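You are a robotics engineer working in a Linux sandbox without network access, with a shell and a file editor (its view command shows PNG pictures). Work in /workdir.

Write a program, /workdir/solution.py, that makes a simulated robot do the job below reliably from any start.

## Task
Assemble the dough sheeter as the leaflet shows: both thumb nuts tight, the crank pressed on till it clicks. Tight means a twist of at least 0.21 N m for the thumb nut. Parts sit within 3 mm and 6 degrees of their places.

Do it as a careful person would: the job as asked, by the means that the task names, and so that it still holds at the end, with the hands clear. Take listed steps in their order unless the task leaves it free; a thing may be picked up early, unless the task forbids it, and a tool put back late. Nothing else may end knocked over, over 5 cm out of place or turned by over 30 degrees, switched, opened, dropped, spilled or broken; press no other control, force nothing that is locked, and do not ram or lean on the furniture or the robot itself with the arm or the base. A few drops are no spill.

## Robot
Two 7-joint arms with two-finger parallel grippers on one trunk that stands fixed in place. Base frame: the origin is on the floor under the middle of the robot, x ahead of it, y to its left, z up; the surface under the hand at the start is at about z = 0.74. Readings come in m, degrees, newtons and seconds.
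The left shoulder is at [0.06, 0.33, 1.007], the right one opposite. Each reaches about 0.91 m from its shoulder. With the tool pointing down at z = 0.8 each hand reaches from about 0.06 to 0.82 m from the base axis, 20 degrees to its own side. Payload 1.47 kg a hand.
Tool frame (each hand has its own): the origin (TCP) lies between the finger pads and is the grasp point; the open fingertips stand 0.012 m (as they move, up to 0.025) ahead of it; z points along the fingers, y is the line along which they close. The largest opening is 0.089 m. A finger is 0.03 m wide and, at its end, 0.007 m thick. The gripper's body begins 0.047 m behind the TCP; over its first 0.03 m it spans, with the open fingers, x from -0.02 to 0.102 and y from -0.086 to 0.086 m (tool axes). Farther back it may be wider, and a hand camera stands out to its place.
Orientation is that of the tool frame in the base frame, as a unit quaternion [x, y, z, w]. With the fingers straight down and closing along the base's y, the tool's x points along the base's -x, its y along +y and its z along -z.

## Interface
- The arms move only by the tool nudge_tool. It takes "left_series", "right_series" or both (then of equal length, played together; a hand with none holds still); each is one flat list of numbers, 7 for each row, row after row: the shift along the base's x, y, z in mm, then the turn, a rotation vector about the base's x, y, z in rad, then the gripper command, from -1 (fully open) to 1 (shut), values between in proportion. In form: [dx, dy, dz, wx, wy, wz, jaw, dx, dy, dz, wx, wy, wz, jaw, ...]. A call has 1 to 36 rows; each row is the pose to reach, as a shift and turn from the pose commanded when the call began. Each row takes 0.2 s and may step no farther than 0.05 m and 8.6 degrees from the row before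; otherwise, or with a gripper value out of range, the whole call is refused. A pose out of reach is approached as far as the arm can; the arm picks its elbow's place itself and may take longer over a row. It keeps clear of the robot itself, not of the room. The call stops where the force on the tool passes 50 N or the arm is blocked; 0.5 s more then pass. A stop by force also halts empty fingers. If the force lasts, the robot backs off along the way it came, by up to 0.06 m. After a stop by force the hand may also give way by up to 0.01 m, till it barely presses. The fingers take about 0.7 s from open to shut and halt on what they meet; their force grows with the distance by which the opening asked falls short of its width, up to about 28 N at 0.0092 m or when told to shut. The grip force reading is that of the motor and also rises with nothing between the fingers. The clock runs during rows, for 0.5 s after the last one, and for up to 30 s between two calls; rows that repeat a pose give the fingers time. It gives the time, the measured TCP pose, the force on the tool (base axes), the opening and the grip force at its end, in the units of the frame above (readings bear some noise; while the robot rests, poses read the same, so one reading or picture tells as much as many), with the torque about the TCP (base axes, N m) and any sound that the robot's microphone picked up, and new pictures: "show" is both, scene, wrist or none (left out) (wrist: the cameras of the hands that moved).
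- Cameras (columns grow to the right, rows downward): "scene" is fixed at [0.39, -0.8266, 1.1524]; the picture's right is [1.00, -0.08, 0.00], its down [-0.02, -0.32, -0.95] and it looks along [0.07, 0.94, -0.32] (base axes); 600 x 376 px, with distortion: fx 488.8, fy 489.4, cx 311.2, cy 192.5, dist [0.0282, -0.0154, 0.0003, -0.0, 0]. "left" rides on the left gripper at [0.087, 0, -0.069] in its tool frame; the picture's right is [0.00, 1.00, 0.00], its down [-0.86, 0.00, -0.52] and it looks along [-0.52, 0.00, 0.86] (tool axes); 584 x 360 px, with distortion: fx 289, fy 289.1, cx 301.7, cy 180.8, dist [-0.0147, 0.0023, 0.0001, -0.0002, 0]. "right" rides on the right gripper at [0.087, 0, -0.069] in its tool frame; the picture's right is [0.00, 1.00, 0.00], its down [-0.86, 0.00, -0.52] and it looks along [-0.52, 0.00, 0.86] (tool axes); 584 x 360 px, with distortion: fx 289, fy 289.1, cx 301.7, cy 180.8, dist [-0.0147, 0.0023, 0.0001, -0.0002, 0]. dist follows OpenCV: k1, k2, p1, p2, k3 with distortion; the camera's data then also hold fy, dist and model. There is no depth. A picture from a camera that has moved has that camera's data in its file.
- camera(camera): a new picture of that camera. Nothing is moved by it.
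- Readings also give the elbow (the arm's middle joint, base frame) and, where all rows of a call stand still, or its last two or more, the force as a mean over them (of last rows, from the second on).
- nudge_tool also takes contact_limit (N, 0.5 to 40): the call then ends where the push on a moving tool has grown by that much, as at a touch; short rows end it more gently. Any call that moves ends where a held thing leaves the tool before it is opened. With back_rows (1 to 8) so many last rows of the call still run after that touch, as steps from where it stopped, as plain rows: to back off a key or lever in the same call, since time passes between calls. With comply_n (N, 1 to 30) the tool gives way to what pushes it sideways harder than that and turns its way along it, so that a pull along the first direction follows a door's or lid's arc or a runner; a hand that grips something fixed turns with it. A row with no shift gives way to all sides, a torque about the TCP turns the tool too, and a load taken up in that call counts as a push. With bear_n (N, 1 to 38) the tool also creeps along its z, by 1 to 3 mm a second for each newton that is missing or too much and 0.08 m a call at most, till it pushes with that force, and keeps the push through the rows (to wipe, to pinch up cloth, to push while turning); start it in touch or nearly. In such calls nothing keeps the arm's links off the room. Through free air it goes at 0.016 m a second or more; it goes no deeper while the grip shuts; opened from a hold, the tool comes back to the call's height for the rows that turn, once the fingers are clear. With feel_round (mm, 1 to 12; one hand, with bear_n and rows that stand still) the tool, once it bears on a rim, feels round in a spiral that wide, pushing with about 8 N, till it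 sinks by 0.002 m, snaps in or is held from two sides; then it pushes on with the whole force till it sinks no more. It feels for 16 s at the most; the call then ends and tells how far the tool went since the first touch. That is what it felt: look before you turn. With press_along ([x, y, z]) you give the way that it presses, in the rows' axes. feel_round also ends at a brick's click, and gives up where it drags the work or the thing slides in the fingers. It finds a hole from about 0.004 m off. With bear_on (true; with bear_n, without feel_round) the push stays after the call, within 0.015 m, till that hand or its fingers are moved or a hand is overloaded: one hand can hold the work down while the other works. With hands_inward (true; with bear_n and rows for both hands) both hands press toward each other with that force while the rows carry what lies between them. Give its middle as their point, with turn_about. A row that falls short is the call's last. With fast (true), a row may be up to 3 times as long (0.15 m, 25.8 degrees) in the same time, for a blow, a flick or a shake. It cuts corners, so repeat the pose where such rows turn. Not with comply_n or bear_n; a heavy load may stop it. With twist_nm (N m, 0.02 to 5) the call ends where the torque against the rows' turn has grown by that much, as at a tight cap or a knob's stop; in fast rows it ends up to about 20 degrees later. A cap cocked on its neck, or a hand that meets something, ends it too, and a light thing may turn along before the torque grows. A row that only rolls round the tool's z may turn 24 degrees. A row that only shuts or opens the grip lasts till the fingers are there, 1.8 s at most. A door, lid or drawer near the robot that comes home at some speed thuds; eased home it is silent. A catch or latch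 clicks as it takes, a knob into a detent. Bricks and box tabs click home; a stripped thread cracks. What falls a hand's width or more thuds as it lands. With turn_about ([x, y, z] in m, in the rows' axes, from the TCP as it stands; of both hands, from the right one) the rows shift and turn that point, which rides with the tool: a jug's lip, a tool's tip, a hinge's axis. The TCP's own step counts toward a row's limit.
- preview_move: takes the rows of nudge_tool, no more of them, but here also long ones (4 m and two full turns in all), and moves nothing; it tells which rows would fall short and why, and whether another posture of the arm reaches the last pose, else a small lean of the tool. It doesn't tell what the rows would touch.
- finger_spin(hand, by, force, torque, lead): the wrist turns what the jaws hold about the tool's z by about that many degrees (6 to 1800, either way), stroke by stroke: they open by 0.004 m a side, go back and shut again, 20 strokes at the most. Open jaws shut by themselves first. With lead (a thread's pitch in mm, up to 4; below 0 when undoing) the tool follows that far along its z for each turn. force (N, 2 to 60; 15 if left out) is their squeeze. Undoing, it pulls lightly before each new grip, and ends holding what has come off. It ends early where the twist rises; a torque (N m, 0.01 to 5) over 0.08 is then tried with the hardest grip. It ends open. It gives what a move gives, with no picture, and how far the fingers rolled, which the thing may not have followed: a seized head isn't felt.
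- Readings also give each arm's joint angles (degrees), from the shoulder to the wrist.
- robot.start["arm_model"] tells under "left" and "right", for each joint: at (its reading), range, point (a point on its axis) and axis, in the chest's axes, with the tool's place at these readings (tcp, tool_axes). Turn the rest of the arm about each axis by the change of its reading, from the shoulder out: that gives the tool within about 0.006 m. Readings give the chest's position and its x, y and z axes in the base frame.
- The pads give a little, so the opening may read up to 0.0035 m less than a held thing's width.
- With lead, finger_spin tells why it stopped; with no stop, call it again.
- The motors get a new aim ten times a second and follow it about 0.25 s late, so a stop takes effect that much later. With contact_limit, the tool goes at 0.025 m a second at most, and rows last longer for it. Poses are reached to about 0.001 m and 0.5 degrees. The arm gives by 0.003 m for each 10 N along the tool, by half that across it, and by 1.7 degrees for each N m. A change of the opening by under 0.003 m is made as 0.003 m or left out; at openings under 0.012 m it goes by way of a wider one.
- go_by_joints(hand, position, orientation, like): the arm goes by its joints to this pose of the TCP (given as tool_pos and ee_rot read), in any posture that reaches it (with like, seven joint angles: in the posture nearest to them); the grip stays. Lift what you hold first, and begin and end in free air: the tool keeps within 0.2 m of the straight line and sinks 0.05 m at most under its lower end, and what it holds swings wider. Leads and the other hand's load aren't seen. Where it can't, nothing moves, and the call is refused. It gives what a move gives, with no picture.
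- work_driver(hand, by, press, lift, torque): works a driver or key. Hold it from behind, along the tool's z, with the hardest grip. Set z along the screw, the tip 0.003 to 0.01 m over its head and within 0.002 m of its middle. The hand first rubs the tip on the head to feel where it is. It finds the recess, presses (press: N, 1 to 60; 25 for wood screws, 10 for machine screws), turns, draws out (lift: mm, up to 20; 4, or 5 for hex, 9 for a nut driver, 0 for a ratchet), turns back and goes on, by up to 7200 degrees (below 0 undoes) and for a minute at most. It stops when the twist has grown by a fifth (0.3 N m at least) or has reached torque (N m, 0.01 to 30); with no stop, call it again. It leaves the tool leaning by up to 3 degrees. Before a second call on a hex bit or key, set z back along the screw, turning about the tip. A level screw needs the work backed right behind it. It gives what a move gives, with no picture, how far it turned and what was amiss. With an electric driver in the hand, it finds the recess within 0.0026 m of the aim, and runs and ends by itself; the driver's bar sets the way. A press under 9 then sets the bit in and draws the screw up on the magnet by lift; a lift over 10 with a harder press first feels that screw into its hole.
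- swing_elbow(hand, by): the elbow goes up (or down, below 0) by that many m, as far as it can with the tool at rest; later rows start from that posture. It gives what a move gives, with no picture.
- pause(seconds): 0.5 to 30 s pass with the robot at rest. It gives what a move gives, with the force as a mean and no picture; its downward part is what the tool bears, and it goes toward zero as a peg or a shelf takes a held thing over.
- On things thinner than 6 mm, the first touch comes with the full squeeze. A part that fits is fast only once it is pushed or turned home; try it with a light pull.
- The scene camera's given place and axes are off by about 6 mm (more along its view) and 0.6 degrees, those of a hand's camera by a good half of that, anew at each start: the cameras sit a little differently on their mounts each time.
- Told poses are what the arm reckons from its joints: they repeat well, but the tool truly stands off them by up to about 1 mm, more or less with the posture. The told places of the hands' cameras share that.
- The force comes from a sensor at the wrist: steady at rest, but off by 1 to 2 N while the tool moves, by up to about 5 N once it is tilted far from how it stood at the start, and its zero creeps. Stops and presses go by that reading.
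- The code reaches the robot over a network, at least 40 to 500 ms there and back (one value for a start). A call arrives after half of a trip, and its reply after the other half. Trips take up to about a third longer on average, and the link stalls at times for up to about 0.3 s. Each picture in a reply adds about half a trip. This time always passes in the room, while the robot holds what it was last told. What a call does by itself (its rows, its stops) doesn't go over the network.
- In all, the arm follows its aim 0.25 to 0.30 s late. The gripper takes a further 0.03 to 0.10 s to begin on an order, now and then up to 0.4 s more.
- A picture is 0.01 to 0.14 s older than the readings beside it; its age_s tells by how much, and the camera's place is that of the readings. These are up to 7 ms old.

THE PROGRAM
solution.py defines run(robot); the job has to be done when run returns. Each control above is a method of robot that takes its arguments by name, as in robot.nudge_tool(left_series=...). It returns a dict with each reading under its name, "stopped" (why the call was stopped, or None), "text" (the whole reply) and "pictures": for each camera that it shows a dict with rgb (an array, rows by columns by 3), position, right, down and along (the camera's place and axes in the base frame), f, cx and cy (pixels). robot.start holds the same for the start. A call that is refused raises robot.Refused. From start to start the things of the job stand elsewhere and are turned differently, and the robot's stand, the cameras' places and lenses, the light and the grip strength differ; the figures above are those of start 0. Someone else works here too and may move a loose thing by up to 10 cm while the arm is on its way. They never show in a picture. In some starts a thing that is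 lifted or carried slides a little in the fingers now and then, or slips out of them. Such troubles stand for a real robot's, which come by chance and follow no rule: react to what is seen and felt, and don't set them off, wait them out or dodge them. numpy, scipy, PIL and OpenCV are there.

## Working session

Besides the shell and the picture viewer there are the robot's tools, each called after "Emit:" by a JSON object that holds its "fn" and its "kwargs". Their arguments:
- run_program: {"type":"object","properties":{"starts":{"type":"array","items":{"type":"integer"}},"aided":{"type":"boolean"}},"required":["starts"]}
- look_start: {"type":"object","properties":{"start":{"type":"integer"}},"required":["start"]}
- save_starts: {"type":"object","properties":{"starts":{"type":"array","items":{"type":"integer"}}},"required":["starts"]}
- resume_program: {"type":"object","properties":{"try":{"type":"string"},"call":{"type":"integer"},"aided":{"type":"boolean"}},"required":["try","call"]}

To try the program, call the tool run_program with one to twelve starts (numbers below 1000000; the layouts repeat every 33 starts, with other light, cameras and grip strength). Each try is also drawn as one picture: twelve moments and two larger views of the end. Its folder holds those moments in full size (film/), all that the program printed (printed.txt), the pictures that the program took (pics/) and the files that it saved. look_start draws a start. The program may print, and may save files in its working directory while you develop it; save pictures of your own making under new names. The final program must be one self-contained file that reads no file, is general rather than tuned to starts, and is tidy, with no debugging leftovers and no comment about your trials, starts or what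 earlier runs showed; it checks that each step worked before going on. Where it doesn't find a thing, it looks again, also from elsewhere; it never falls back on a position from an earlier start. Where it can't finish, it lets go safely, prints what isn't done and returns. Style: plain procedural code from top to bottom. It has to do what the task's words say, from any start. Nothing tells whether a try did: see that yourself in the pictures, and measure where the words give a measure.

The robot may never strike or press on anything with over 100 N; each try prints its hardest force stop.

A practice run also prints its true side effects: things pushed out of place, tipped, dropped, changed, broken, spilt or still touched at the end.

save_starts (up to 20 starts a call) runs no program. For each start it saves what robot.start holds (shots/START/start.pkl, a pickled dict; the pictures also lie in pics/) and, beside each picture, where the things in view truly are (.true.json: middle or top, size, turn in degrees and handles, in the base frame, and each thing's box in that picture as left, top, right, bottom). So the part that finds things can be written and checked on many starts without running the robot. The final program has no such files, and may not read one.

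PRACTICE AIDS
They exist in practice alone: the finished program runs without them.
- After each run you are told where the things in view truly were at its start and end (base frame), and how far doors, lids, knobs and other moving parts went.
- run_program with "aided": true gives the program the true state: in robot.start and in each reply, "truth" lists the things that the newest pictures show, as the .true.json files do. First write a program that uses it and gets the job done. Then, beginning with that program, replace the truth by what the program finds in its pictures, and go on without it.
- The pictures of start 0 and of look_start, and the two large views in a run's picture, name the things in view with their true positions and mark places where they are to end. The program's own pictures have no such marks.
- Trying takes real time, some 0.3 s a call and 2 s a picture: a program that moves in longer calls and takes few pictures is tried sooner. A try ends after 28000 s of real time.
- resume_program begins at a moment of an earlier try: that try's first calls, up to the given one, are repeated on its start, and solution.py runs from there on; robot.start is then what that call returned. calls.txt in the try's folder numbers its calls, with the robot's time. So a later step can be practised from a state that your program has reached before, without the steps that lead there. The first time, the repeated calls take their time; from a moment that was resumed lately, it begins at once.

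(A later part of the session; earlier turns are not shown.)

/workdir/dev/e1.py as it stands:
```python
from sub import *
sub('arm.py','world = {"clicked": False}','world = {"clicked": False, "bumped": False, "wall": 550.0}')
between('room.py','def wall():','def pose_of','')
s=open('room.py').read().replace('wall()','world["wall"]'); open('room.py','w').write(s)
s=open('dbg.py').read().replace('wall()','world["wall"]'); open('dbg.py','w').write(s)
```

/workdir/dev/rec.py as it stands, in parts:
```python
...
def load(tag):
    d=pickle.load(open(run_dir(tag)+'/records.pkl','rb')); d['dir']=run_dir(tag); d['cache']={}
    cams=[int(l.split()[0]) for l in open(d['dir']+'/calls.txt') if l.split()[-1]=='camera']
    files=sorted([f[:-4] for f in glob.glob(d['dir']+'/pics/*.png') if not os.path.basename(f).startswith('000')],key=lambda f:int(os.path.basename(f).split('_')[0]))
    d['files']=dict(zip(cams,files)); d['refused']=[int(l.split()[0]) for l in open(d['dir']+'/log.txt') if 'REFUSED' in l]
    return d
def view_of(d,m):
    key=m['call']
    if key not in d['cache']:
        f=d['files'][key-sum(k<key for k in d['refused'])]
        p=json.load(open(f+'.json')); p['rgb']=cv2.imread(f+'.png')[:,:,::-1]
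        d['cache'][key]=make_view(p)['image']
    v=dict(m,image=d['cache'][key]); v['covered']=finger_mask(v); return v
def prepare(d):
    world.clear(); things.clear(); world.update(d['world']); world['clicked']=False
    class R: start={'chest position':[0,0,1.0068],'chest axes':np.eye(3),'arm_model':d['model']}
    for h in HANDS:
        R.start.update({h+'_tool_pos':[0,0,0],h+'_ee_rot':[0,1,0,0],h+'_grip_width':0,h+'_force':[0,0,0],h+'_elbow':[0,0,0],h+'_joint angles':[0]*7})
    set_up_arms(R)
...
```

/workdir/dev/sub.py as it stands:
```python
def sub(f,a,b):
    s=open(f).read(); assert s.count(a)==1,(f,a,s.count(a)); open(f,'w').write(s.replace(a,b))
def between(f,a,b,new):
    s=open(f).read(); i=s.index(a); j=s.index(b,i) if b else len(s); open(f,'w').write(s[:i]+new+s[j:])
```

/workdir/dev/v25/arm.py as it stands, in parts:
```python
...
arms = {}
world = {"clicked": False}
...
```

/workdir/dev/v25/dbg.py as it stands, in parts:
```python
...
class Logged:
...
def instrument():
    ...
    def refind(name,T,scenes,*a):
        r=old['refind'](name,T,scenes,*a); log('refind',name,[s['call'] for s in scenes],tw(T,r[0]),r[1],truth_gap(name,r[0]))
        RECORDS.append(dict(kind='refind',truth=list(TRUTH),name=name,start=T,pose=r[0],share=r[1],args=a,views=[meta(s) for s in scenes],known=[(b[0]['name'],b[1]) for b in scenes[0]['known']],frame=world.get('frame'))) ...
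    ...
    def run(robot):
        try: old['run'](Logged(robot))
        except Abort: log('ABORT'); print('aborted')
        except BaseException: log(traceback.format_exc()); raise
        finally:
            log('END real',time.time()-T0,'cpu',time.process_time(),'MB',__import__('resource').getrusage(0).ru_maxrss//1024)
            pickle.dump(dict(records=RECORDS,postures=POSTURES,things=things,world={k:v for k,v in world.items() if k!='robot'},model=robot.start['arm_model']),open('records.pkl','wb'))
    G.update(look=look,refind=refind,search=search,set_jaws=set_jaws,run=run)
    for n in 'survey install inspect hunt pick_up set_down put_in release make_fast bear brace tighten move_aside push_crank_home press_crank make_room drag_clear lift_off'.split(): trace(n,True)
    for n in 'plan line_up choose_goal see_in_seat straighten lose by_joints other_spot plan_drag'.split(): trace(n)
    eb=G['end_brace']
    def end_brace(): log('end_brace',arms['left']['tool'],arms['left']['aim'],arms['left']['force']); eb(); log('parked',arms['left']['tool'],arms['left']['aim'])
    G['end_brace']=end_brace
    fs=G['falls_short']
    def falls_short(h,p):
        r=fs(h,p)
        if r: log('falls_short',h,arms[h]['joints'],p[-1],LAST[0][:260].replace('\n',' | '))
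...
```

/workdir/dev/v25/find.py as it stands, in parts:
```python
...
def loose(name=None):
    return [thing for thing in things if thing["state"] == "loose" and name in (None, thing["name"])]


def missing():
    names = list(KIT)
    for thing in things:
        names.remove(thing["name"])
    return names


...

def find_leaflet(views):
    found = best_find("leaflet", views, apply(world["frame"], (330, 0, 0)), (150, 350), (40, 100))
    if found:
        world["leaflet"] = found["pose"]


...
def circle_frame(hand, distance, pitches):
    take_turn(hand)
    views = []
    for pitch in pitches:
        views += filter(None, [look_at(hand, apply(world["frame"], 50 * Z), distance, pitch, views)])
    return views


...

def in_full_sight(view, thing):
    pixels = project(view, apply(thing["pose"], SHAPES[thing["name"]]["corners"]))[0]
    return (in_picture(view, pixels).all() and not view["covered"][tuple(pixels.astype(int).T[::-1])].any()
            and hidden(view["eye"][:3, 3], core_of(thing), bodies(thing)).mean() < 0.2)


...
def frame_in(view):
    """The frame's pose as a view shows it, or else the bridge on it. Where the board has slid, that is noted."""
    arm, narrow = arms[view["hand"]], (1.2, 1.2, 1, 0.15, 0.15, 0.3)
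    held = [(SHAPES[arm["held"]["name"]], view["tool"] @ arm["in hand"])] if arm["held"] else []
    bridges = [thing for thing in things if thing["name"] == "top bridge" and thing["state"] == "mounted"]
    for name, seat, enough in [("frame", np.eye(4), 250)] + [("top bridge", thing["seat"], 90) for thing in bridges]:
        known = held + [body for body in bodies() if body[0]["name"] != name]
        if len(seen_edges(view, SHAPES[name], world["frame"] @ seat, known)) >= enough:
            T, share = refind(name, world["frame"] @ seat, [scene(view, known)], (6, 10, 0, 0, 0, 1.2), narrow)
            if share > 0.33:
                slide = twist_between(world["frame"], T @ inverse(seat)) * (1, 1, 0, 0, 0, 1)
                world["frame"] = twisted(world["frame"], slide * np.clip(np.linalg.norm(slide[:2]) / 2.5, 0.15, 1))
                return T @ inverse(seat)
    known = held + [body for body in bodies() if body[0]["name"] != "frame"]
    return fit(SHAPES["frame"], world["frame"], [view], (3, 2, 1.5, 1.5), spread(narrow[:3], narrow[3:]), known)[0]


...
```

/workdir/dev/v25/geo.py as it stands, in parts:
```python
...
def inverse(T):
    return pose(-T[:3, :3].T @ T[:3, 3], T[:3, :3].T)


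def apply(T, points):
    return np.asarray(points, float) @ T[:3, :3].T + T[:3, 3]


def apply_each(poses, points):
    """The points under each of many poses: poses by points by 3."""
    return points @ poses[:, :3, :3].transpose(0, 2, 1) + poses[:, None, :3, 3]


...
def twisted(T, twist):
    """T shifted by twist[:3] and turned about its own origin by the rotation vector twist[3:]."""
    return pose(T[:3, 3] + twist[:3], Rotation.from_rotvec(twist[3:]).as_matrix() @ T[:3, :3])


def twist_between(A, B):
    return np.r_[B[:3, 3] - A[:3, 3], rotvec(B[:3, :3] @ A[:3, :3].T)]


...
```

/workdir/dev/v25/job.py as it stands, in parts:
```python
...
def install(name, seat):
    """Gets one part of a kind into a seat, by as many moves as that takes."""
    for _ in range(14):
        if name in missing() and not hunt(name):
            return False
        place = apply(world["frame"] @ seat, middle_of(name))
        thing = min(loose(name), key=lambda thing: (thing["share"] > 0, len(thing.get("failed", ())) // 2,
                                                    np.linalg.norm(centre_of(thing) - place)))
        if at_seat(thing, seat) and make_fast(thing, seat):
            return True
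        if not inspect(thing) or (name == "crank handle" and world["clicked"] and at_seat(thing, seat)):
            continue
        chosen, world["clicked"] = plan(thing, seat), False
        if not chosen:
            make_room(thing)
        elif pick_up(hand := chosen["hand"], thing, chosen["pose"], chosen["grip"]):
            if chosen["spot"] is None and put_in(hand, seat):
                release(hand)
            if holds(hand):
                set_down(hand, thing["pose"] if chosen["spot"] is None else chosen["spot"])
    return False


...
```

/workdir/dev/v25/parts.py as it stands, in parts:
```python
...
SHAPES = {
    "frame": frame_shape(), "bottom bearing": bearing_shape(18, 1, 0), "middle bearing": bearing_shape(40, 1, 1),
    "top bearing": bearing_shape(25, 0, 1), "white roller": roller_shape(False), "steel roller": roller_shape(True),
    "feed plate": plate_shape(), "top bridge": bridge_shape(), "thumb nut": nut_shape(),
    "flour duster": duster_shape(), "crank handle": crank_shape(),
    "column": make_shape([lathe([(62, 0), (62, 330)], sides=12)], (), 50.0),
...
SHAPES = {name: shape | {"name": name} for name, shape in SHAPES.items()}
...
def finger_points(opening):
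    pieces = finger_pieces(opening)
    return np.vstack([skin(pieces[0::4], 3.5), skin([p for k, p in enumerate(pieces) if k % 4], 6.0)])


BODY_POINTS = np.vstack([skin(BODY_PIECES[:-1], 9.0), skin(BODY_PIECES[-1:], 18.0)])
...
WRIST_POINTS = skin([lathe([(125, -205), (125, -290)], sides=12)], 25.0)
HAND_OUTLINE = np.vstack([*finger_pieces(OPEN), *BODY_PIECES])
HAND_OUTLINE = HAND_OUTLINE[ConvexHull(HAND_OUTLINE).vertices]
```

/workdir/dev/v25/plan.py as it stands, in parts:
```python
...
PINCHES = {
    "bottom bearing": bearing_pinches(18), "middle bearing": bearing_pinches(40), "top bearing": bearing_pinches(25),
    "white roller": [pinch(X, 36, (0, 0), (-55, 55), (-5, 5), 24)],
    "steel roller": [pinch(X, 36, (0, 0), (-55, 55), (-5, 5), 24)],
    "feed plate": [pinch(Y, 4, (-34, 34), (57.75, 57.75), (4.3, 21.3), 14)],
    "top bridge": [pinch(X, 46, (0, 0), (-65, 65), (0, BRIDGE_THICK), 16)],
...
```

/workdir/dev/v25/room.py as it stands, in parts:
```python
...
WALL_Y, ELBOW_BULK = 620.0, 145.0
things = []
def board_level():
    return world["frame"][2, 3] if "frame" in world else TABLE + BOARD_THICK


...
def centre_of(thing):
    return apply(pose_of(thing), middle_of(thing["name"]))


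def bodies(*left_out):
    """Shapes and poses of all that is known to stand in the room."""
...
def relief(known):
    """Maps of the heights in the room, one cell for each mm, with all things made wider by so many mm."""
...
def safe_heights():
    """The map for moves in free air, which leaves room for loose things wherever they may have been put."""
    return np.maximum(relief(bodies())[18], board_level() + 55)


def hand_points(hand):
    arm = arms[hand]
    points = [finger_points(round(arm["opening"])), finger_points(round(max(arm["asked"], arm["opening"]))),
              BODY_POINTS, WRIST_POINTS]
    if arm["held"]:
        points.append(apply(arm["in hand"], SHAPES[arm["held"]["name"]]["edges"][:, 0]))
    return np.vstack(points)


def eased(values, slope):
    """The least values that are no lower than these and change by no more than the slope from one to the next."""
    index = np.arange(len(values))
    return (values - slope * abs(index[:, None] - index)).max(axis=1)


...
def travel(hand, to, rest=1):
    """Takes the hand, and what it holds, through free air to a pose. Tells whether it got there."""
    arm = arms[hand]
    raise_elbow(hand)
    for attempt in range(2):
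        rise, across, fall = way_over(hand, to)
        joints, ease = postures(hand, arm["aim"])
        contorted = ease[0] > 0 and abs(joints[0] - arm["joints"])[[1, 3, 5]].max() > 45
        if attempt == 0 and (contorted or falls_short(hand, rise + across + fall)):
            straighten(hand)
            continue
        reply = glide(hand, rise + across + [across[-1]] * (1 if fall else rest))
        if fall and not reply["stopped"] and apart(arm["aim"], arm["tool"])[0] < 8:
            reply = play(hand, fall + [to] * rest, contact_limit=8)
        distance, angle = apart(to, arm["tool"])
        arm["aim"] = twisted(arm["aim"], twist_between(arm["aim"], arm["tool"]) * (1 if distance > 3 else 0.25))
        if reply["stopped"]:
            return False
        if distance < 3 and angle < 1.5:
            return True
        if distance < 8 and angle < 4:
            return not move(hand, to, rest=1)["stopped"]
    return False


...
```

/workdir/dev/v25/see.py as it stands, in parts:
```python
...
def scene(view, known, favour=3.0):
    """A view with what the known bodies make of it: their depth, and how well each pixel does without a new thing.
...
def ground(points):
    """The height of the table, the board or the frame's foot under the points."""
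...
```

```bash
cd /workdir/dev; export OMP_NUM_THREADS=1 OPENBLAS_NUM_THREADS=1; cat >> e1.py <<'E'
sub('room.py','''    """The map for moves in free air, which leaves room for loose things wherever they may have been put."""
    return np.maximum(relief(bodies())[18], board_level() + 55)
''','''    """The map for moves in free air: loose things may have been put anywhere, and after a bump the frame too."""
    return np.maximum(relief(bodies())[18], board_level() + (185 if world["bumped"] else 55))
''')
between('room.py','def hand_points(hand):','def eased','''def hand_points(hand):
    """Points on the hand with what it holds, or else on its fingers all along their way to the opening asked."""
    arm = arms[hand]
    openings = [arm["opening"]] if arm["held"] else np.linspace(arm["opening"], arm["asked"], 3)
    points = [BODY_POINTS, WRIST_POINTS, *(finger_points(opening) for opening in {round(mm) for mm in openings})]
    if arm["held"]:
        points.append(apply(arm["in hand"], SHAPES[arm["held"]["name"]]["edges"][:, 0]))
    return np.vstack(points)


''')
sub('room.py','''        if reply["stopped"]:
            return False
        if distance < 3''','''        if reply["stopped"]:
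            world["bumped"] |= "left the tool" not in reply["stopped"]
            return False
        if distance < 3''')
sub('room.py','''    across[1:-1, 1, 3] -= eased(apply_each(across, HAND_OUTLINE)[..., 1].max(axis=1) - (world["wall"] - 30), 12)[1:-1].clip(0)
''','''    too_far = apply_each(across, HAND_OUTLINE)[..., 1].max(axis=1) - (world["wall"] - 30)
    across[1:-1, 1, 3] -= eased(too_far, 12)[1:-1].clip(0)
''')
sub('find.py','''            find_leaflet(views)
            return True
''','''            world["wall"] = world["frame"][1, 3] + WALL_Y
            find_leaflet(views)
            return True
''')
sub('find.py','''def in_full_sight(''','''def follow_frame():
    """After a bump: finds the frame anew from high up, and takes what lies on the board to have gone with it."""
    views, before = circle_frame(world["turn"], 330, (15, 35)), world["frame"]
    riders = [thing for thing in loose() if ground(centre_of(thing)) > board_level() - 1]
    for wide in ((35, 35, 0, 0, 0, 4), (8, 8, 0, 0, 0, 1.5)) if views else ():
        scenes = [scene(view, [body for body in bodies(*loose()) if body[0]["name"] != "frame"]) for view in views]
        T, share = refind("frame", world["frame"], scenes, wide, (4, 4, 0.5, 0.1, 0.1, 1.5))
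        world["frame"] = twisted(world["frame"], twist_between(world["frame"], T) * (1, 1, 0, 0, 0, 1))
        world["bumped"] = share < 0.33
    if world["bumped"]:
        world["frame"] = before
    for thing in riders:
        thing["pose"] = world["frame"] @ inverse(before) @ thing["pose"]


def in_full_sight(''')
sub('job.py','''    for _ in range(14):
        if name in missing()''','''    for _ in range(14):
        if world["bumped"]:
            follow_frame()
        if name in missing()''')
sub('dbg.py',"'survey install","'survey follow_frame install")
E
python3 e1.py; grep -n "wall" room.py | awk 'length>124' ; cat > q3.py <<'E'
from rec import *
import find as F
np.set_printoptions(suppress=True,linewidth=200,precision=1)
import sys
for tag in sys.argv[1:]:
    d=load(tag); prepare(d); world['bumped']=False; world['wall']=600
    # pairs of views that look at the frame in late states
    cands=[r for r in d['records'] if r['kind']=='refind' and r['name'] in ('flour duster','top bridge','steel roller','feed plate') and r['args'][0][2]==14]
    for r in cands[::1]:
        fr=r['frame']; views=[view_of(d,m) for m in r['views']]
        for off in ((25,-35,3),(-10,45,-2)):
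            moved=twisted(fr,np.array([off[0],off[1],0,0,0,np.radians(off[2])]))
            world['frame']=moved; world['turn']='right'
            things.clear()
            for n,T in r['known']+[(r['name'],r['pose'])]:
                loc=inverse(fr)@T
                if n in PINCHES and abs(loc[0,3])<70 and abs(loc[1,3])<110 and loc[2,3]>40: things.append(dict(name=n,state='mounted',seat=loc))
            F.circle_frame=lambda *a: views
            F.follow_frame()
            t=twist_between(fr,world['frame'])
            print(tag,r['name'],len(things),len(views),off,world['bumped'],t[:2],np.degrees(t[5]).round(1),flush=True)
E
python3 q3.py 25_124 25_126
```

```text
25_124 steel roller 6 1 (25, -35, 3) False [-0.  0.] 0.0
25_124 steel roller 6 1 (-10, 45, -2) False [-0.  0.] 0.0
25_124 steel roller 6 2 (25, -35, 3) False [-0.1 -0. ] 0.0
25_124 steel roller 6 2 (-10, 45, -2) False [-0.1 -0. ] 0.0
25_124 steel roller 6 3 (25, -35, 3) False [-0.  -0.1] 0.0
25_124 steel roller 6 3 (-10, 45, -2) False [-0.  -0.1] 0.0
25_124 feed plate 9 1 (25, -35, 3) False [ 0. -0.] 0.0
25_124 feed plate 9 1 (-10, 45, -2) False [ 0. -0.] 0.0
25_124 feed plate 10 1 (25, -35, 3) True [ 25. -35.] 3.0
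25_124 feed plate 10 1 (-10, 45, -2) False [ 0. -0.] 0.0
25_124 top bridge 11 1 (25, -35, 3) True [ 25. -35.] 3.0
25_124 top bridge 11 1 (-10, 45, -2) False [-0. -0.] 0.1
25_124 flour duster 15 1 (25, -35, 3) True [ 25. -35.] 3.0
25_124 flour duster 15 1 (-10, 45, -2) True [-10.  45.] -2.0
25_126 steel roller 6 1 (25, -35, 3) False [ 0. -0.] -0.0
25_126 steel roller 6 1 (-10, 45, -2) False [ 0. -0.] -0.0
25_126 steel roller 6 2 (25, -35, 3) False [0. 0.] 0.0
25_126 steel roller 6 2 (-10, 45, -2) False [0. 0.] 0.0
25_126 feed plate 9 1 (25, -35, 3) False [-0.1  0. ] 0.0
25_126 feed plate 9 1 (-10, 45, -2) False [-0.1 -0.1] 0.1
25_126 feed plate 10 1 (25, -35, 3) False [0.1 0. ] 0.0
25_126 feed plate 10 1 (-10, 45, -2) False [ 0.6 -0.2] -0.4
25_126 top bridge 11 1 (25, -35, 3) True [ 25. -35.] 3.0
25_126 top bridge 11 1 (-10, 45, -2) True [-10.  45.] -2.0
25_126 flour duster 15 1 (25, -35, 3) True [ 25. -35.] 3.0
25_126 flour duster 15 1 (-10, 45, -2) True [-10.  45.] -2.0
```

```bash
cd /workdir/dev; export OMP_NUM_THREADS=1 OPENBLAS_NUM_THREADS=1; cat > e2.py <<'E'
from sub import *
between('find.py','def follow_frame():','def in_full_sight(','''def landmarks():
    """The bodies by which to tell where the frame is, with their seats: itself, and the bridge once that is on."""
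    return [("frame", np.eye(4))] + [(thing["name"], thing["seat"]) for thing in things
                                     if thing["name"] == "top bridge" and thing["state"] == "mounted"]


def follow_frame():
    """After a bump: finds the frame anew from high up, and takes what lies on the board to have gone with it."""
    views, before, (name, seat) = circle_frame(world["turn"], 330, (15, 35)), world["frame"], landmarks()[-1]
    riders = [thing for thing in loose() if ground(centre_of(thing)) > board_level() - 1]
    for reach in (35, 15, 5) if views else ():
        known = [body for body in bodies(*loose()) if body[0]["name"] != name and reach < 10]
        T, share = refind(name, world["frame"] @ seat, [scene(view, known) for view in views],
                          (reach, reach, 0, 0, 0, reach / 8), (4, 4, 0.5, 0.1, 0.1, 1.5))
        world["frame"] = twisted(before, twist_between(before, T @ inverse(seat)) * (1, 1, 0, 0, 0, 1))
        world["bumped"] = share < 0.33
    if world["bumped"]:
        world["frame"] = before
    for thing in riders:
        thing["pose"] = world["frame"] @ inverse(before) @ thing["pose"]


''')
sub('find.py','''    bridges = [thing for thing in things if thing["name"] == "top bridge" and thing["state"] == "mounted"]
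    for name, seat, enough in [("frame", np.eye(4), 250)] + [("top bridge", thing["seat"], 90) for thing in bridges]:
''','''    for (name, seat), enough in zip(landmarks(), (250, 90)):
''')
E
python3 e2.py; python3 q3.py 25_124 25_126 25_129
```

```text
25_124 steel roller 6 1 (25, -35, 3) False [-0.  0.] 0.0
25_124 steel roller 6 1 (-10, 45, -2) False [-0.  0.] 0.0
25_124 steel roller 6 2 (25, -35, 3) False [-0.1 -0. ] 0.0
25_124 steel roller 6 2 (-10, 45, -2) False [-0.1 -0. ] 0.0
25_124 steel roller 6 3 (25, -35, 3) False [-0.  -0.1] 0.0
25_124 steel roller 6 3 (-10, 45, -2) False [-0.  -0.1] 0.0
25_124 feed plate 9 1 (25, -35, 3) False [ 0. -0.] 0.0
25_124 feed plate 9 1 (-10, 45, -2) False [ 0. -0.] 0.0
25_124 feed plate 10 1 (25, -35, 3) True [ 25. -35.] 3.0
25_124 feed plate 10 1 (-10, 45, -2) True [-10.  45.] -2.0
25_124 top bridge 11 1 (25, -35, 3) False [ 0. -0.] 0.0
25_124 top bridge 11 1 (-10, 45, -2) False [ 0. -0.] 0.0
25_124 flour duster 15 1 (25, -35, 3) False [-0.  0.] -0.0
25_124 flour duster 15 1 (-10, 45, -2) False [-0.  0.] -0.0
25_126 steel roller 6 1 (25, -35, 3) False [ 0. -0.] -0.0
25_126 steel roller 6 1 (-10, 45, -2) False [ 0. -0.] -0.0
25_126 steel roller 6 2 (25, -35, 3) False [0. 0.] 0.0
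25_126 steel roller 6 2 (-10, 45, -2) False [0. 0.] 0.0
25_126 feed plate 9 1 (25, -35, 3) False [-0.1 -0. ] 0.1
25_126 feed plate 9 1 (-10, 45, -2) False [-0.1 -0. ] 0.1
25_126 feed plate 10 1 (25, -35, 3) False [0.1 0. ] 0.0
25_126 feed plate 10 1 (-10, 45, -2) False [0.1 0. ] 0.0
25_126 top bridge 11 1 (25, -35, 3) False [ 0.  -0.1] 0.0
25_126 top bridge 11 1 (-10, 45, -2) False [ 0.  -0.1] 0.0
25_126 flour duster 15 1 (25, -35, 3) False [ 0.  -0.1] 0.0
25_126 flour duster 15 1 (-10, 45, -2) False [ 0.  -0.1] 0.0
25_129 steel roller 6 1 (25, -35, 3) False [ 0.1 -0. ] 0.0
25_129 steel roller 6 1 (-10, 45, -2) False [ 0.1 -0. ] 0.0
25_129 feed plate 9 1 (25, -35, 3) False [ 0. -0.] 0.0
25_129 feed plate 9 1 (-10, 45, -2) False [ 0. -0.] 0.0
25_129 feed plate 10 1 (25, -35, 3) False [ 0. -0.] 0.1
25_129 feed plate 10 1 (-10, 45, -2) False [ 0.1 -0. ] 0.1
25_129 top bridge 11 1 (25, -35, 3) False [ 0.  -0.1] -0.0
25_129 top bridge 11 1 (-10, 45, -2) False [ 0. -0.] -0.0
25_129 flour duster 15 1 (25, -35, 3) False [-0.  -0.2] -0.0
25_129 flour duster 15 1 (-10, 45, -2) False [-0.  -0.2] -0.0
```

```bash
cd /workdir/dev; export OMP_NUM_THREADS=1 OPENBLAS_NUM_THREADS=1; cat > e3.py <<'E'
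from sub import *
between('find.py','def follow_frame():','def in_full_sight(','''def follow_frame():
    """After a bump: finds the frame anew from high up, and takes what lies on the board to have gone with it."""
    views, before, share = circle_frame(world["turn"], 330, (15, 35, 45)), world["frame"], 0
    name, seat = landmarks()[-1]
    riders = [thing for thing in loose() if ground(centre_of(thing)) > board_level() - 1]
    for reach in (35, 15, 5) if views else ():
        known = [body for body in bodies(*loose()) if body[0]["name"] != name and reach < 10]
        T, share = refind(name, world["frame"] @ seat, [scene(view, known) for view in views],
                          (reach, reach, 0, 0, 0, reach / 8), (4, 4, 0.5, 0.1, 0.1, 1.5))
        world["frame"] = twisted(before, twist_between(before, T @ inverse(seat)) * (1, 1, 0, 0, 0, 1))
    world.update(frame=world["frame"] if share > 0.33 else before, bumped=False)
    for thing in riders:
        thing["pose"] = world["frame"] @ inverse(before) @ thing["pose"]


''')
E
python3 e3.py; ./mk.sh dbg; awk 'length>120' /workdir/solution.py | grep -v "^ *log\|RECORDS" | head -8 | cut -c1-150; cat /workdir/tmp/sum.sh
```

```text
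2288 /workdir/solution.py
            return f"<{' '.join(f'{v:.1f}' for v in T[:3,3])}|{' '.join(f'{v:.0f}' for v in np.degrees(rotvec(T[:3,:3])))}>"
        if 'grip' in x: return f"({x['hand']} c{x['cost']:.1f} {fmt(x['grip'])} tool{fmt(x['pose']@x['grip']['pose'])} spot={fmt(x['spot'])})"
        if 'width' in x: return f"grip(w{x['width']:.0f} c{x['cost']:.1f} tip{fmt(apply(x['pose'],Z*fingertip(x['width'])))} z{fmt(x['pose'][:3,2])})"
    return ' | '.join(l[:170].replace('the force on the tool changed by as much as was asked','TOUCH') for l in r['text'].split('\n')[1:] if not l.sta
                if 'frame' in world and world["wall"]-1000*r['left_elbow'][1]<ELBOW_BULK+8: log('ELBOW',world["wall"]-1000*r['left_elbow'][1])
        r=old['refind'](name,T,scenes,*a); log('refind',name,[s['call'] for s in scenes],tw(T,r[0]),r[1],truth_gap(name,r[0]))
    for n in 'survey follow_frame install inspect hunt pick_up set_down put_in release make_fast bear brace tighten move_aside push_crank_home press_c
    def end_brace(): log('end_brace',arms['left']['tool'],arms['left']['aim'],arms['left']['force']); eb(); log('parked',arms['left']['tool'],arms['le
#!/bin/bash
# usage: sum.sh RUN
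cd /workdir/runs
for d in $(ls -d $1_start*); do echo "== $d $(tail -1 $d/log.txt | cut -c1-40) minelbow $(grep ELBOW $d/log.txt | awk '{print $NF}' | sort -n | head -1) $(cat $d/printed.txt | head -2)"
grep -E "^ *[0-9]+ +[0-9]+ install:|=pick_up False|=put_in False|=make_fast False|=inspect False|set_down:|hunt:|left the tool|move_aside:|drag_clear:|travel|look_at|leant|REFUSED n|other_spot|=press_crank|force stop|Error" $d/log.txt | awk '{w=$3; if (w=="install:") printf "\n  %s %s:",$4,$5; else printf " %s:%s",$1,(w==">>"? ($0~/leant/?"LEANT":"SLIP") : w ($4=="False"||$4=="True"?$4:""))} END {print ""}' | grep -E "False|SLIP|LEANT|hunt|drag|travel|look_at|REFUSED|other_spot|Error" | cut -c1-${2:-260}; done
```

Emit:
{"fn": "run_program", "kwargs": {"starts": [111,112,113,116,118,163], "aided": true}}

```text
start 111: the program ran to its end; ended at 1715 s after 725 calls; force stops 0; side effects: none; picture: runs/026_start111/film.png
truly, at the start (base frame, m): bottom bearing middle [0.317, 0.448, 0.761], turned -176.0 degrees; bottom bearing middle [0.234, 0.31, 0.757], turned -124.0 degrees; middle bearing middle [0.267, 0.434, 0.772], turned -115.0 degrees; middle bearing middle [0.383, 0.29, 0.772], turned 102.0 degrees; top bearing middle [0.405, 0.457, 0.759], turned 32.0 degrees; top bearing middle [0.304, 0.154, 0.765], turned 37.0 degrees; white roller middle [0.444, 0.31, 0.779], turned 0.0 degrees; steel roller middle [0.514, 0.299, 0.779], turned 0.0 degrees; feed plate middle [0.425, -0.31, 0.772], turned -90.0 degrees; feed plate middle [0.285, -0.383, 0.77], turned -162.0 degrees; top bridge middle [0.518, -0.27, 0.77], turned -90.0 degrees; flour duster middle [0.288, 0.023, 0.78], turned 170.0 degrees; thumb nut middle [0.251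, 0.112, 0.76], turned 180.0 degrees; thumb nut middle [0.461, -0.133, 0.76], turned 127.0 degrees; crank handle middle [0.303, -0.155, 0.763], turned 0.0 degrees; sheeter frame middle [0.425, 0.03, 0.825], turned -90.0 degrees
truly, at the end (base frame, m): bottom bearing middle [0.425, 0.115, 0.801], turned -90.0 degrees; bottom bearing middle [0.425, -0.055, 0.801], turned 90.0 degrees; middle bearing middle [0.425, 0.116, 0.83], turned -90.0 degrees; middle bearing middle [0.424, -0.055, 0.83], turned -90.0 degrees; top bearing middle [0.425, 0.116, 0.863], turned 90.0 degrees; top bearing middle [0.424, -0.055, 0.863], turned -90.0 degrees; white roller middle [0.425, 0.029, 0.81], turned 0.0 degrees; steel roller middle [0.425, 0.02, 0.85], turned 180.0 degrees; feed plate middle [0.485, 0.03, 0.826], turned -90.0 degrees; feed plate middle [0.366, 0.03, 0.826], turned -91.0 degrees; top bridge middle [0.426, 0.03, 0.886], turned -90.0 degrees; flour duster middle [0.425, 0.03, 0.912], turned -95.0 degrees; thumb nut middle [0.404, -0.055, 0.892], turned -60.0 degrees; thumb nut middle [0.445, 0.115, 0.892], turned 179.0 degrees; crank handle middle [0.421, -0.11, 0.822], turned 180.0 degrees

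start 112: the program ran to its end; ended at 1572 s after 750 calls; force stops 0; side effects: none; picture: runs/026_start112/film.png
truly, at the start (base frame, m): bottom bearing middle [0.62, -0.001, 0.754], turned -174.0 degrees; bottom bearing middle [0.297, 0.41, 0.757], turned 163.0 degrees; middle bearing middle [0.267, 0.137, 0.751], turned -47.0 degrees; middle bearing middle [0.409, 0.177, 0.772], turned -178.0 degrees; top bearing middle [0.347, 0.311, 0.765], turned 60.0 degrees; top bearing middle [0.398, 0.129, 0.765], turned -105.0 degrees; white roller middle [0.494, 0.26, 0.779], turned 0.0 degrees; steel roller middle [0.564, 0.249, 0.779], turned 0.0 degrees; feed plate middle [0.475, -0.36, 0.772], turned -90.0 degrees; feed plate middle [0.313, -0.417, 0.77], turned -94.0 degrees; top bridge middle [0.568, -0.32, 0.77], turned -90.0 degrees; flour duster middle [0.311, -0.035, 0.78], turned 14.0 degrees; thumb nut middle [0.307, 0.223, 0.76], turned 169.0 degrees; thumb nut middle [0.615, -0.14, 0.753], turned 173.0 degrees; crank handle middle [0.353, -0.205, 0.763], turned 0.0 degrees; sheeter frame middle [0.475, -0.02, 0.825], turned -90.0 degrees
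truly, at the end (base frame, m): bottom bearing middle [0.475, -0.105, 0.801], turned -91.0 degrees; middle bearing middle [0.475, 0.066, 0.83], turned 90.0 degrees; middle bearing middle [0.475, -0.105, 0.83], turned 90.0 degrees; top bearing middle [0.475, 0.066, 0.863], turned 90.0 degrees; top bearing middle [0.475, -0.105, 0.863], turned 90.0 degrees; white roller middle [0.475, -0.019, 0.81], turned 0.0 degrees; steel roller middle [0.475, -0.03, 0.85], turned 180.0 degrees; feed plate middle [0.535, -0.019, 0.826], turned -90.0 degrees; feed plate middle [0.415, -0.019, 0.826], turned 90.0 degrees; top bridge middle [0.475, -0.019, 0.886], turned -90.0 degrees; flour duster middle [0.475, -0.019, 0.912], turned 143.0 degrees; thumb nut middle [0.454, -0.105, 0.892], turned -91.0 degrees; thumb nut middle [0.495, 0.065, 0.892], turned 87.0 degrees; crank handle middle [0.472, -0.16, 0.823], turned -179.0 degrees

start 113: the program ran to its end; ended at 1769 s after 691 calls; force stops 0; side effects: none; picture: runs/026_start113/film.png
truly, at the start (base frame, m): bottom bearing middle [0.391, 0.287, 0.761], turned -11.0 degrees; bottom bearing middle [0.276, 0.199, 0.749], turned 176.0 degrees; middle bearing middle [0.259, 0.349, 0.751], turned -123.0 degrees; middle bearing middle [0.315, 0.309, 0.772], turned 79.0 degrees; top bearing middle [0.41, 0.522, 0.757], turned 121.0 degrees; top bearing middle [0.354, 0.514, 0.76], turned 152.0 degrees; white roller middle [0.494, 0.36, 0.779], turned 0.0 degrees; steel roller middle [0.564, 0.349, 0.779], turned 0.0 degrees; feed plate middle [0.446, -0.362, 0.758], turned 83.0 degrees; feed plate middle [0.31, -0.264, 0.77], turned 88.0 degrees; top bridge middle [0.568, -0.22, 0.77], turned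 -90.0 degrees; flour duster middle [0.497, -0.091, 0.78], turned 172.0 degrees; thumb nut middle [0.335, 0.435, 0.76], turned 39.0 degrees; thumb nut middle [0.318, -0.037, 0.76], turned -112.0 degrees; crank handle middle [0.353, -0.105, 0.763], turned 0.0 degrees; sheeter frame middle [0.475, 0.08, 0.825], turned -90.0 degrees
truly, at the end (base frame, m): bottom bearing middle [0.475, -0.006, 0.801], turned -90.0 degrees; middle bearing middle [0.475, 0.165, 0.83], turned 90.0 degrees; middle bearing middle [0.475, -0.005, 0.83], turned 90.0 degrees; top bearing middle [0.475, -0.005, 0.863], turned -90.0 degrees; white roller middle [0.476, 0.079, 0.81], turned 0.0 degrees; steel roller middle [0.476, 0.07, 0.85], turned -180.0 degrees; feed plate middle [0.416, 0.08, 0.826], turned -90.0 degrees; feed plate middle [0.535, 0.08, 0.826], turned -90.0 degrees; top bridge middle [0.476, 0.08, 0.886], turned 90.0 degrees; flour duster middle [0.476, 0.08, 0.912], turned -21.0 degrees; thumb nut middle [0.454, -0.005, 0.892], turned -66.0 degrees; crank handle middle [0.473, -0.06, 0.823], turned -178.0 degrees

start 116: the program ran to its end; ended at 1112 s after 626 calls; force stops 0; side effects: none; picture: runs/026_start116/film.png
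truly, at the start (base frame, m): bottom bearing middle [0.233, 0.199, 0.757], turned 50.0 degrees; bottom bearing middle [0.312, 0.251, 0.761], turned -76.0 degrees; middle bearing middle [0.578, 0.274, 0.765], turned 102.0 degrees; middle bearing middle [0.387, 0.463, 0.772], turned 89.0 degrees; top bearing middle [0.276, 0.527, 0.751], turned -130.0 degrees; top bearing middle [0.324, 0.46, 0.765], turned -114.0 degrees; white roller middle [0.444, 0.36, 0.779], turned 0.0 degrees; steel roller middle [0.514, 0.349, 0.779], turned 0.0 degrees; feed plate middle [0.425, -0.26, 0.772], turned -90.0 degrees; feed plate middle [0.289, -0.333, 0.77], turned 109.0 degrees; top bridge middle [0.518, -0.22, 0.77], turned -90.0 degrees; flour duster middle [0.282, 0.303, 0.78], turned -80.0 degrees; thumb nut middle [0.288, 0.114, 0.76], turned -74.0 degrees; thumb nut middle [0.234, 0.116, 0.751], turned -8.0 degrees; crank handle middle [0.303, -0.105, 0.763], turned 0.0 degrees; sheeter frame middle [0.425, 0.08, 0.825], turned -90.0 degrees
truly, at the end (base frame, m): bottom bearing middle [0.425, 0.166, 0.801], turned -90.0 degrees; middle bearing middle [0.425, -0.005, 0.83], turned 90.0 degrees; middle bearing middle [0.425, 0.166, 0.83], turned -90.0 degrees; top bearing middle [0.425, 0.165, 0.863], turned -90.0 degrees; top bearing middle [0.425, -0.005, 0.863], turned 90.0 degrees; white roller middle [0.425, 0.081, 0.81], turned -180.0 degrees; steel roller middle [0.425, 0.07, 0.85], turned 0.0 degrees; feed plate middle [0.485, 0.08, 0.826], turned 90.0 degrees; feed plate middle [0.289, -0.333, 0.77], turned 109.0 degrees; top bridge middle [0.518, -0.22, 0.77], turned -90.0 degrees; flour duster middle [0.282, 0.303, 0.78], turned -80.0 degrees; thumb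 nut middle [0.288, 0.114, 0.76], turned -74.0 degrees; thumb nut middle [0.234, 0.116, 0.751], turned -8.0 degrees; crank handle middle [0.303, -0.105, 0.763], turned 0.0 degrees
Not done: feed plate, top bridge, thumb nut, thumb nut, crank handle, flour duster

start 118: the program ran to its end; ended at 547 s after 306 calls; force stops 0; side effects: none; picture: runs/026_start118/film.png
truly, at the start (base frame, m): bottom bearing middle [0.569, 0.179, 0.755], turned 92.0 degrees; bottom bearing middle [0.288, 0.442, 0.761], turned -19.0 degrees; middle bearing middle [0.359, 0.347, 0.772], turned 6.0 degrees; middle bearing middle [0.199, 0.187, 0.751], turned -53.0 degrees; top bearing middle [0.266, 0.234, 0.765], turned 145.0 degrees; top bearing middle [0.371, 0.185, 0.765], turned 24.0 degrees; white roller middle [0.444, 0.31, 0.779], turned 0.0 degrees; steel roller middle [0.514, 0.299, 0.779], turned 0.0 degrees; feed plate middle [0.425, -0.31, 0.772], turned -90.0 degrees; feed plate middle [0.292, -0.358, 0.771], turned 30.0 degrees; top bridge middle [0.518, -0.27, 0.77], turned -90.0 degrees; flour duster middle [0.279, 0.007, 0.78], turned 84.0 degrees; thumb nut middle [0.318, 0.168, 0.76], turned -83.0 degrees; thumb nut middle [0.503, -0.123, 0.76], turned -38.0 degrees; crank handle middle [0.303, -0.155, 0.763], turned 0.0 degrees; sheeter frame middle [0.425, 0.03, 0.825], turned -90.0 degrees
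truly, at the end (base frame, m): bottom bearing middle [0.425, -0.055, 0.801], turned -90.0 degrees; bottom bearing middle [0.425, 0.115, 0.801], turned -90.0 degrees; middle bearing middle [0.425, -0.055, 0.83], turned -90.0 degrees; middle bearing middle [0.199, 0.187, 0.751], turned -53.0 degrees; top bearing middle [0.266, 0.234, 0.765], turned 145.0 degrees; top bearing middle [0.371, 0.185, 0.765], turned 24.0 degrees; white roller middle [0.425, 0.03, 0.81], turned 0.0 degrees; steel roller middle [0.514, 0.299, 0.779], turned 0.0 degrees; feed plate middle [0.425, -0.31, 0.772], turned -90.0 degrees; feed plate middle [0.292, -0.358, 0.771], turned 30.0 degrees; top bridge middle [0.518, -0.27, 0.77], turned -90.0 degrees; flour duster middle [0.279, 0.007, 0.78], turned 84.0 degrees; thumb nut middle [0.318, 0.168, 0.76], turned -83.0 degrees; thumb nut middle [0.503, -0.123, 0.76], turned -38.0 degrees; crank handle middle [0.303, -0.155, 0.763], turned 0.0 degrees
Not done: middle bearing, steel roller, top bearing, top bearing, feed plate, feed plate, top bridge, thumb nut, thumb nut, crank handle, flour duster

start 163: the program ran to its end; ended at 2022 s after 850 calls; force stops 0; side effects: none; picture: runs/026_start163/film.png
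truly, at the start (base frame, m): bottom bearing middle [0.36, 0.306, 0.761], turned -167.0 degrees; bottom bearing middle [0.57, 0.212, 0.755], turned -136.0 degrees; middle bearing middle [0.581, 0.057, 0.751], turned -136.0 degrees; middle bearing middle [0.462, 0.18, 0.772], turned -77.0 degrees; top bearing middle [0.295, 0.136, 0.765], turned 124.0 degrees; top bearing middle [0.208, 0.259, 0.751], turned -129.0 degrees; white roller middle [0.444, 0.31, 0.779], turned 0.0 degrees; steel roller middle [0.514, 0.299, 0.779], turned 0.0 degrees; feed plate middle [0.425, -0.31, 0.772], turned -90.0 degrees; feed plate middle [0.308, -0.407, 0.765], turned -105.0 degrees; top bridge middle [0.518, -0.27, 0.77], turned -90.0 degrees; flour duster middle [0.368, 0.208, 0.78], turned 58.0 degrees; thumb nut middle [0.497, -0.136, 0.76], turned 178.0 degrees; thumb nut middle [0.552, -0.032, 0.76], turned 25.0 degrees; crank handle middle [0.303, -0.155, 0.763], turned 0.0 degrees; sheeter frame middle [0.425, 0.03, 0.825], turned -90.0 degrees
truly, at the end (base frame, m): bottom bearing middle [0.425, 0.115, 0.801], turned -90.0 degrees; bottom bearing middle [0.425, -0.056, 0.801], turned -90.0 degrees; middle bearing middle [0.425, -0.056, 0.83], turned 90.0 degrees; middle bearing middle [0.425, 0.115, 0.83], turned -90.0 degrees; top bearing middle [0.425, -0.055, 0.863], turned 90.0 degrees; top bearing middle [0.425, 0.115, 0.863], turned -90.0 degrees; feed plate middle [0.484, 0.03, 0.826], turned -90.0 degrees; feed plate middle [0.365, 0.03, 0.826], turned 91.0 degrees; top bridge middle [0.424, 0.029, 0.886], turned -90.0 degrees; flour duster middle [0.425, 0.03, 0.912], turned -125.0 degrees; thumb nut middle [0.404, -0.055, 0.892], turned -62.0 degrees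; crank handle middle [0.422, -0.11, 0.822], turned 180.0 degrees
```

```bash
cd /workdir/runs; /workdir/tmp/sum.sh 026 420
```

```text
== 026_start111  725 1715 END real 1910.27 cpu 178.56 MB minelbow  
  top bearing: 327:=pick_upFalse 345:=inspectFalse
== 026_start112  750 1572 END real 1858.06 cpu 186.59 MB minelbow  
  white roller: 215:SLIP 215:travel 215:=put_inFalse
  middle bearing: 311:set_down: 314:SLIP 314:travel 329:=inspectFalse
== 026_start113  691 1768 END real 1928.41 cpu 218.94 MB minelbow  
== 026_start116  626 1112 END real 1141.25 cpu 175.73 MB minelbow  Not done: feed plate, top bridge, thumb nut, thumb nut, crank handle, flour duster
  middle bearing: 222:=pick_upFalse
  feed plate: 453:drag_clear: 469:=pick_upFalse 482:=pick_upFalse 488:drag_clear: 507:=pick_upFalse 517:=pick_upFalse 523:drag_clear: 543:=pick_upFalse 552:drag_clear: 565:drag_clear: 581:=pick_upFalse 587:drag_clear: 603:drag_clear: 618:drag_clear:
== 026_start118  306  547 END real 647.57 cpu 120.63 MB  minelbow  Not done: middle bearing, steel roller, top bearing, top bearing, feed plate, feed plate, top bridge, thumb nut, thumb nut, crank handle, flour duster
  bottom bearing: 93:=pick_upFalse
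  middle bearing: 207:travel 211:=inspectFalse 235:=inspectFalse 235:hunt: 268:=inspectFalse 268:look_at 268:look_at 268:drag_clear:
  middle bearing: 306:look_at 306:look_at 306:drag_clear: 306:look_at 306:look_at 306:drag_clear: 306:look_at 306:look_at 306:drag_clear: 306:look_at 306:look_at 306:drag_clear: 306:look_at 306:look_at 306:drag_clear: 306:look_at 306:look_at 306:drag_clear: 306:look_at 306:look_at 306:drag_clear: 306:look_at 306:look_at 306:drag_clear: 306:look_at 306:look_at 306:drag_clear: 306:look_at 306:look_at 306:drag_clear: 30
== 026_start163  850 2022 END real 2207.63 cpu 239.18 MB minelbow  
  top bearing: 398:set_down: 432:set_down: 434:SLIP 434:travel 466:=put_inFalse 466:set_down: 491:set_down: 542:move_aside: 565:set_down:
```

```bash
cd /workdir/runs; awk '/install: feed plate <-59/{f=1} f' 026_start116/log.txt | cut -c1-250 | head -42; echo; awk '/install: middle bearing <0.0 85/{f=1} f' 026_start118/log.txt | cut -c1-250 | head -40
```

```text
 443  768 install: feed plate <-59.5 0.0 69.0|0 0 0>
 443  768  inspect: feed plate<-23.6 -455.8 8.1|127 -127 0>s0.42
 450  780   search feed plate<37.0 -465.9 1.9|0 0 -90>s0.37 True err[173.1 -52.3 -11.7]t2
 450  780   refind feed plate (447, 450) [0.5 0.2 -8.3 -0.3 -0.8 -0.4] 0.15 err[113.1 -42.0 -21.2]t2
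 453  785   search feed plate<-16.6 -464.9 9.2|-122 -132 0>s0.35 True err[119.5 -51.4 -11.7]t2
 453  785   refind feed plate (447, 450, 453) [-0.8 0.7 -8.4 -1.5 -0.2 -0.1] 0.16 err[111.7 -41.6 -21.3]t2
 453  785  =inspect True
 453  785  plan feed plate<-16.6 -464.9 9.2|-122 -132 0>s0.35 <-59.5 0.0 69.0|0 0 0> -> None
 453  785  make_room: feed plate<-16.6 -464.9 9.2|-122 -132 0>s0.35
 453  785   drag_clear: feed plate<-16.6 -464.9 9.2|-122 -132 0>s0.35
 453  785    plan_drag feed plate<-16.6 -464.9 9.2|-122 -132 0>s0.35 -> (right, <41.9 -488.6 35.2|-127 127 0>, [-27.5 47.6 0.0])
 459  804   =drag_clear None
 459  804  =make_room None
 459  804  inspect: feed plate<-44.1 -417.6 9.3|-122 -132 0>s0.00
 465  811   search feed plate<-22.0 -467.2 1.8|0 0 -90>s0.41 True err[114.1 -53.7 -11.8]t2
 465  811   refind feed plate (462, 465) [0.3 -0.2 0.0 0.7 0.1 0.0] -0.07 err[92.3 -4.3 -11.7]t2
 465  811  =inspect True
 465  811  plan feed plate<-22.0 -467.2 1.8|0 0 -90>s0.41 <-59.5 0.0 69.0|0 0 0> -> (right c0.6 grip(w4 c0.6 tip[0.0 57.8 6.8] z[0.0 0.0 -1.0]) tool<35.8 -467.0 33.2|-128 127 0> spot=None)
 465  811  pick_up: right feed plate<-22.0 -467.2 1.8|0 0 -90>s0.41 <-22.0 -467.2 1.8|0 0 -90> grip(w4 c0.6 tip[0.0 57.8 6.8] z[0.0 0.0 -1.0])
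 469  820   refind feed plate (469) [0.2 -0.2 -3.5 0.1 0.0 -0.0] 0.13 err[114.3 -53.8 -15.4]t2
 469  820  =pick_up False
 469  820  inspect: feed plate<-22.0 -467.2 1.8|0 0 -90>s0.41
 475  828   search feed plate<10.9 -506.7 1.9|0 0 -33>s0.38 True err[147.0 -93.1 -11.7]t2
 475  828   refind feed plate (472, 475) [-0.2 -0.5 -0.7 -0.0 1.2 0.5] 0.15 err[114.0 -54.1 -12.5]t2
 478  833   search feed plate<-22.2 -468.5 2.1|0 0 -90>s0.34 True err[113.9 -54.9 -11.5]t2
 478  833   refind feed plate (472, 475, 478) [-0.4 -0.3 -0.6 -0.6 1.2 0.6] 0.13 err[113.8 -53.9 -12.4]t2
 478  833  =inspect True
 478  833  plan feed plate<-22.2 -468.5 2.1|0 0 -90>s0.34 <-59.5 0.0 69.0|0 0 0> -> (right c0.6 grip(w4 c0.6 tip[0.0 57.8 6.8] z[0.0 0.0 -1.0]) tool<35.6 -468.6 33.5|-127 -127 -0> spot=None)
 478  833  pick_up: right feed plate<-22.2 -468.5 2.1|0 0 -90>s0.34 <-22.2 -468.5 2.1|0 0 -90> grip(w4 c0.6 tip[0.0 57.8 6.8] z[0.0 0.0 -1.0])
 482  839   refind feed plate (482) [0.5 14.9 0.1 -0.0 0.3 -0.1] 0.20 err[114.4 -40.0 -11.4]t2
 482  839  =pick_up False
 482  839  inspect: feed plate<-22.2 -468.5 2.1|0 0 -90>s0.34
 488  847   search feed plate<18.6 -492.1 9.2|0 -180 -0>s0.39 True err[154.7 -78.5 -11.7]t2
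 488  847   refind feed plate (485, 488) [-0.1 -0.1 -0.6 -0.3 -0.0 -0.3] 0.12 err[113.8 -55.0 -12.1]t2
 488  847  =inspect True
 488  847  plan feed plate<18.6 -492.1 9.2|0 -180 -0>s0.39 <-59.5 0.0 69.0|0 0 0> -> None
 488  847  make_room: feed plate<18.6 -492.1 9.2|0 -180 -0>s0.39
 488  847   drag_clear: feed plate<18.6 -492.1 9.2|0 -180 -0>s0.39
 488  847    plan_drag feed plate<18.6 -492.1 9.2|0 -180 -0>s0.39 -> (right, <38.8 -542.6 35.2|-90 156 0>, [23.5 -8.6 0.0])
 494  863   =drag_clear None
 494  863  =make_room None
 494  863  inspect: feed plate<42.2 -500.3 9.2|0 -180 -0>s0.00

 303  540 install: middle bearing <0.0 85.0 78.0|0 0 0>
 303  540  inspect: middle bearing<392.1 -46.0 51.4|-153 -51 27>s0.50
 306  547   look_at right [817.3 -15.6 804.3] 190 30 () middle bearing<392.1 -46.0 51.4|-153 -51 27>s0.50 -> None
 306  547   look_at right [817.3 -15.6 804.3] 190 30 () middle bearing<392.1 -46.0 51.4|-153 -51 27>s0.50 -> None
 306  547  =inspect True
 306  547  plan middle bearing<392.1 -46.0 51.4|-153 -51 27>s0.50 <0.0 85.0 78.0|0 0 0> -> None
 306  547  make_room: middle bearing<392.1 -46.0 51.4|-153 -51 27>s0.50
 306  547   drag_clear: middle bearing<392.1 -46.0 51.4|-153 -51 27>s0.50
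 306  547    plan_drag middle bearing<392.1 -46.0 51.4|-153 -51 27>s0.50 -> None
 306  547   =drag_clear None
 306  547  =make_room None
 306  547  inspect: middle bearing<392.1 -46.0 51.4|-153 -51 27>s0.50
 306  547   look_at right [817.3 -15.6 804.3] 190 30 () middle bearing<392.1 -46.0 51.4|-153 -51 27>s0.50 -> None
 306  547   look_at right [817.3 -15.6 804.3] 190 30 () middle bearing<392.1 -46.0 51.4|-153 -51 27>s0.50 -> None
 306  547  =inspect True
 306  547  plan middle bearing<392.1 -46.0 51.4|-153 -51 27>s0.50 <0.0 85.0 78.0|0 0 0> -> None
 306  547  make_room: middle bearing<392.1 -46.0 51.4|-153 -51 27>s0.50
 306  547   drag_clear: middle bearing<392.1 -46.0 51.4|-153 -51 27>s0.50
 306  547    plan_drag middle bearing<392.1 -46.0 51.4|-153 -51 27>s0.50 -> None
 306  547   =drag_clear None
 306  547  =make_room None
 306  547  inspect: middle bearing<392.1 -46.0 51.4|-153 -51 27>s0.50
 306  547   look_at right [817.3 -15.6 804.3] 190 30 () middle bearing<392.1 -46.0 51.4|-153 -51 27>s0.50 -> None
 306  547   look_at right [817.3 -15.6 804.3] 190 30 () middle bearing<392.1 -46.0 51.4|-153 -51 27>s0.50 -> None
 306  547  =inspect True
 306  547  plan middle bearing<392.1 -46.0 51.4|-153 -51 27>s0.50 <0.0 85.0 78.0|0 0 0> -> None
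 306  547  make_room: middle bearing<392.1 -46.0 51.4|-153 -51 27>s0.50
 306  547   drag_clear: middle bearing<392.1 -46.0 51.4|-153 -51 27>s0.50
 306  547    plan_drag middle bearing<392.1 -46.0 51.4|-153 -51 27>s0.50 -> None
 306  547   =drag_clear None
 306  547  =make_room None
 306  547  inspect: middle bearing<392.1 -46.0 51.4|-153 -51 27>s0.50
 306  547   look_at right [817.3 -15.6 804.3] 190 30 () middle bearing<392.1 -46.0 51.4|-153 -51 27>s0.50 -> None
 306  547   look_at right [817.3 -15.6 804.3] 190 30 () middle bearing<392.1 -46.0 51.4|-153 -51 27>s0.50 -> None
 306  547  =inspect True
 306  547  plan middle bearing<392.1 -46.0 51.4|-153 -51 27>s0.50 <0.0 85.0 78.0|0 0 0> -> None
 306  547  make_room: middle bearing<392.1 -46.0 51.4|-153 -51 27>s0.50
 306  547   drag_clear: middle bearing<392.1 -46.0 51.4|-153 -51 27>s0.50
 306  547    plan_drag middle bearing<392.1 -46.0 51.4|-153 -51 27>s0.50 -> None
 306  547   =drag_clear None
```

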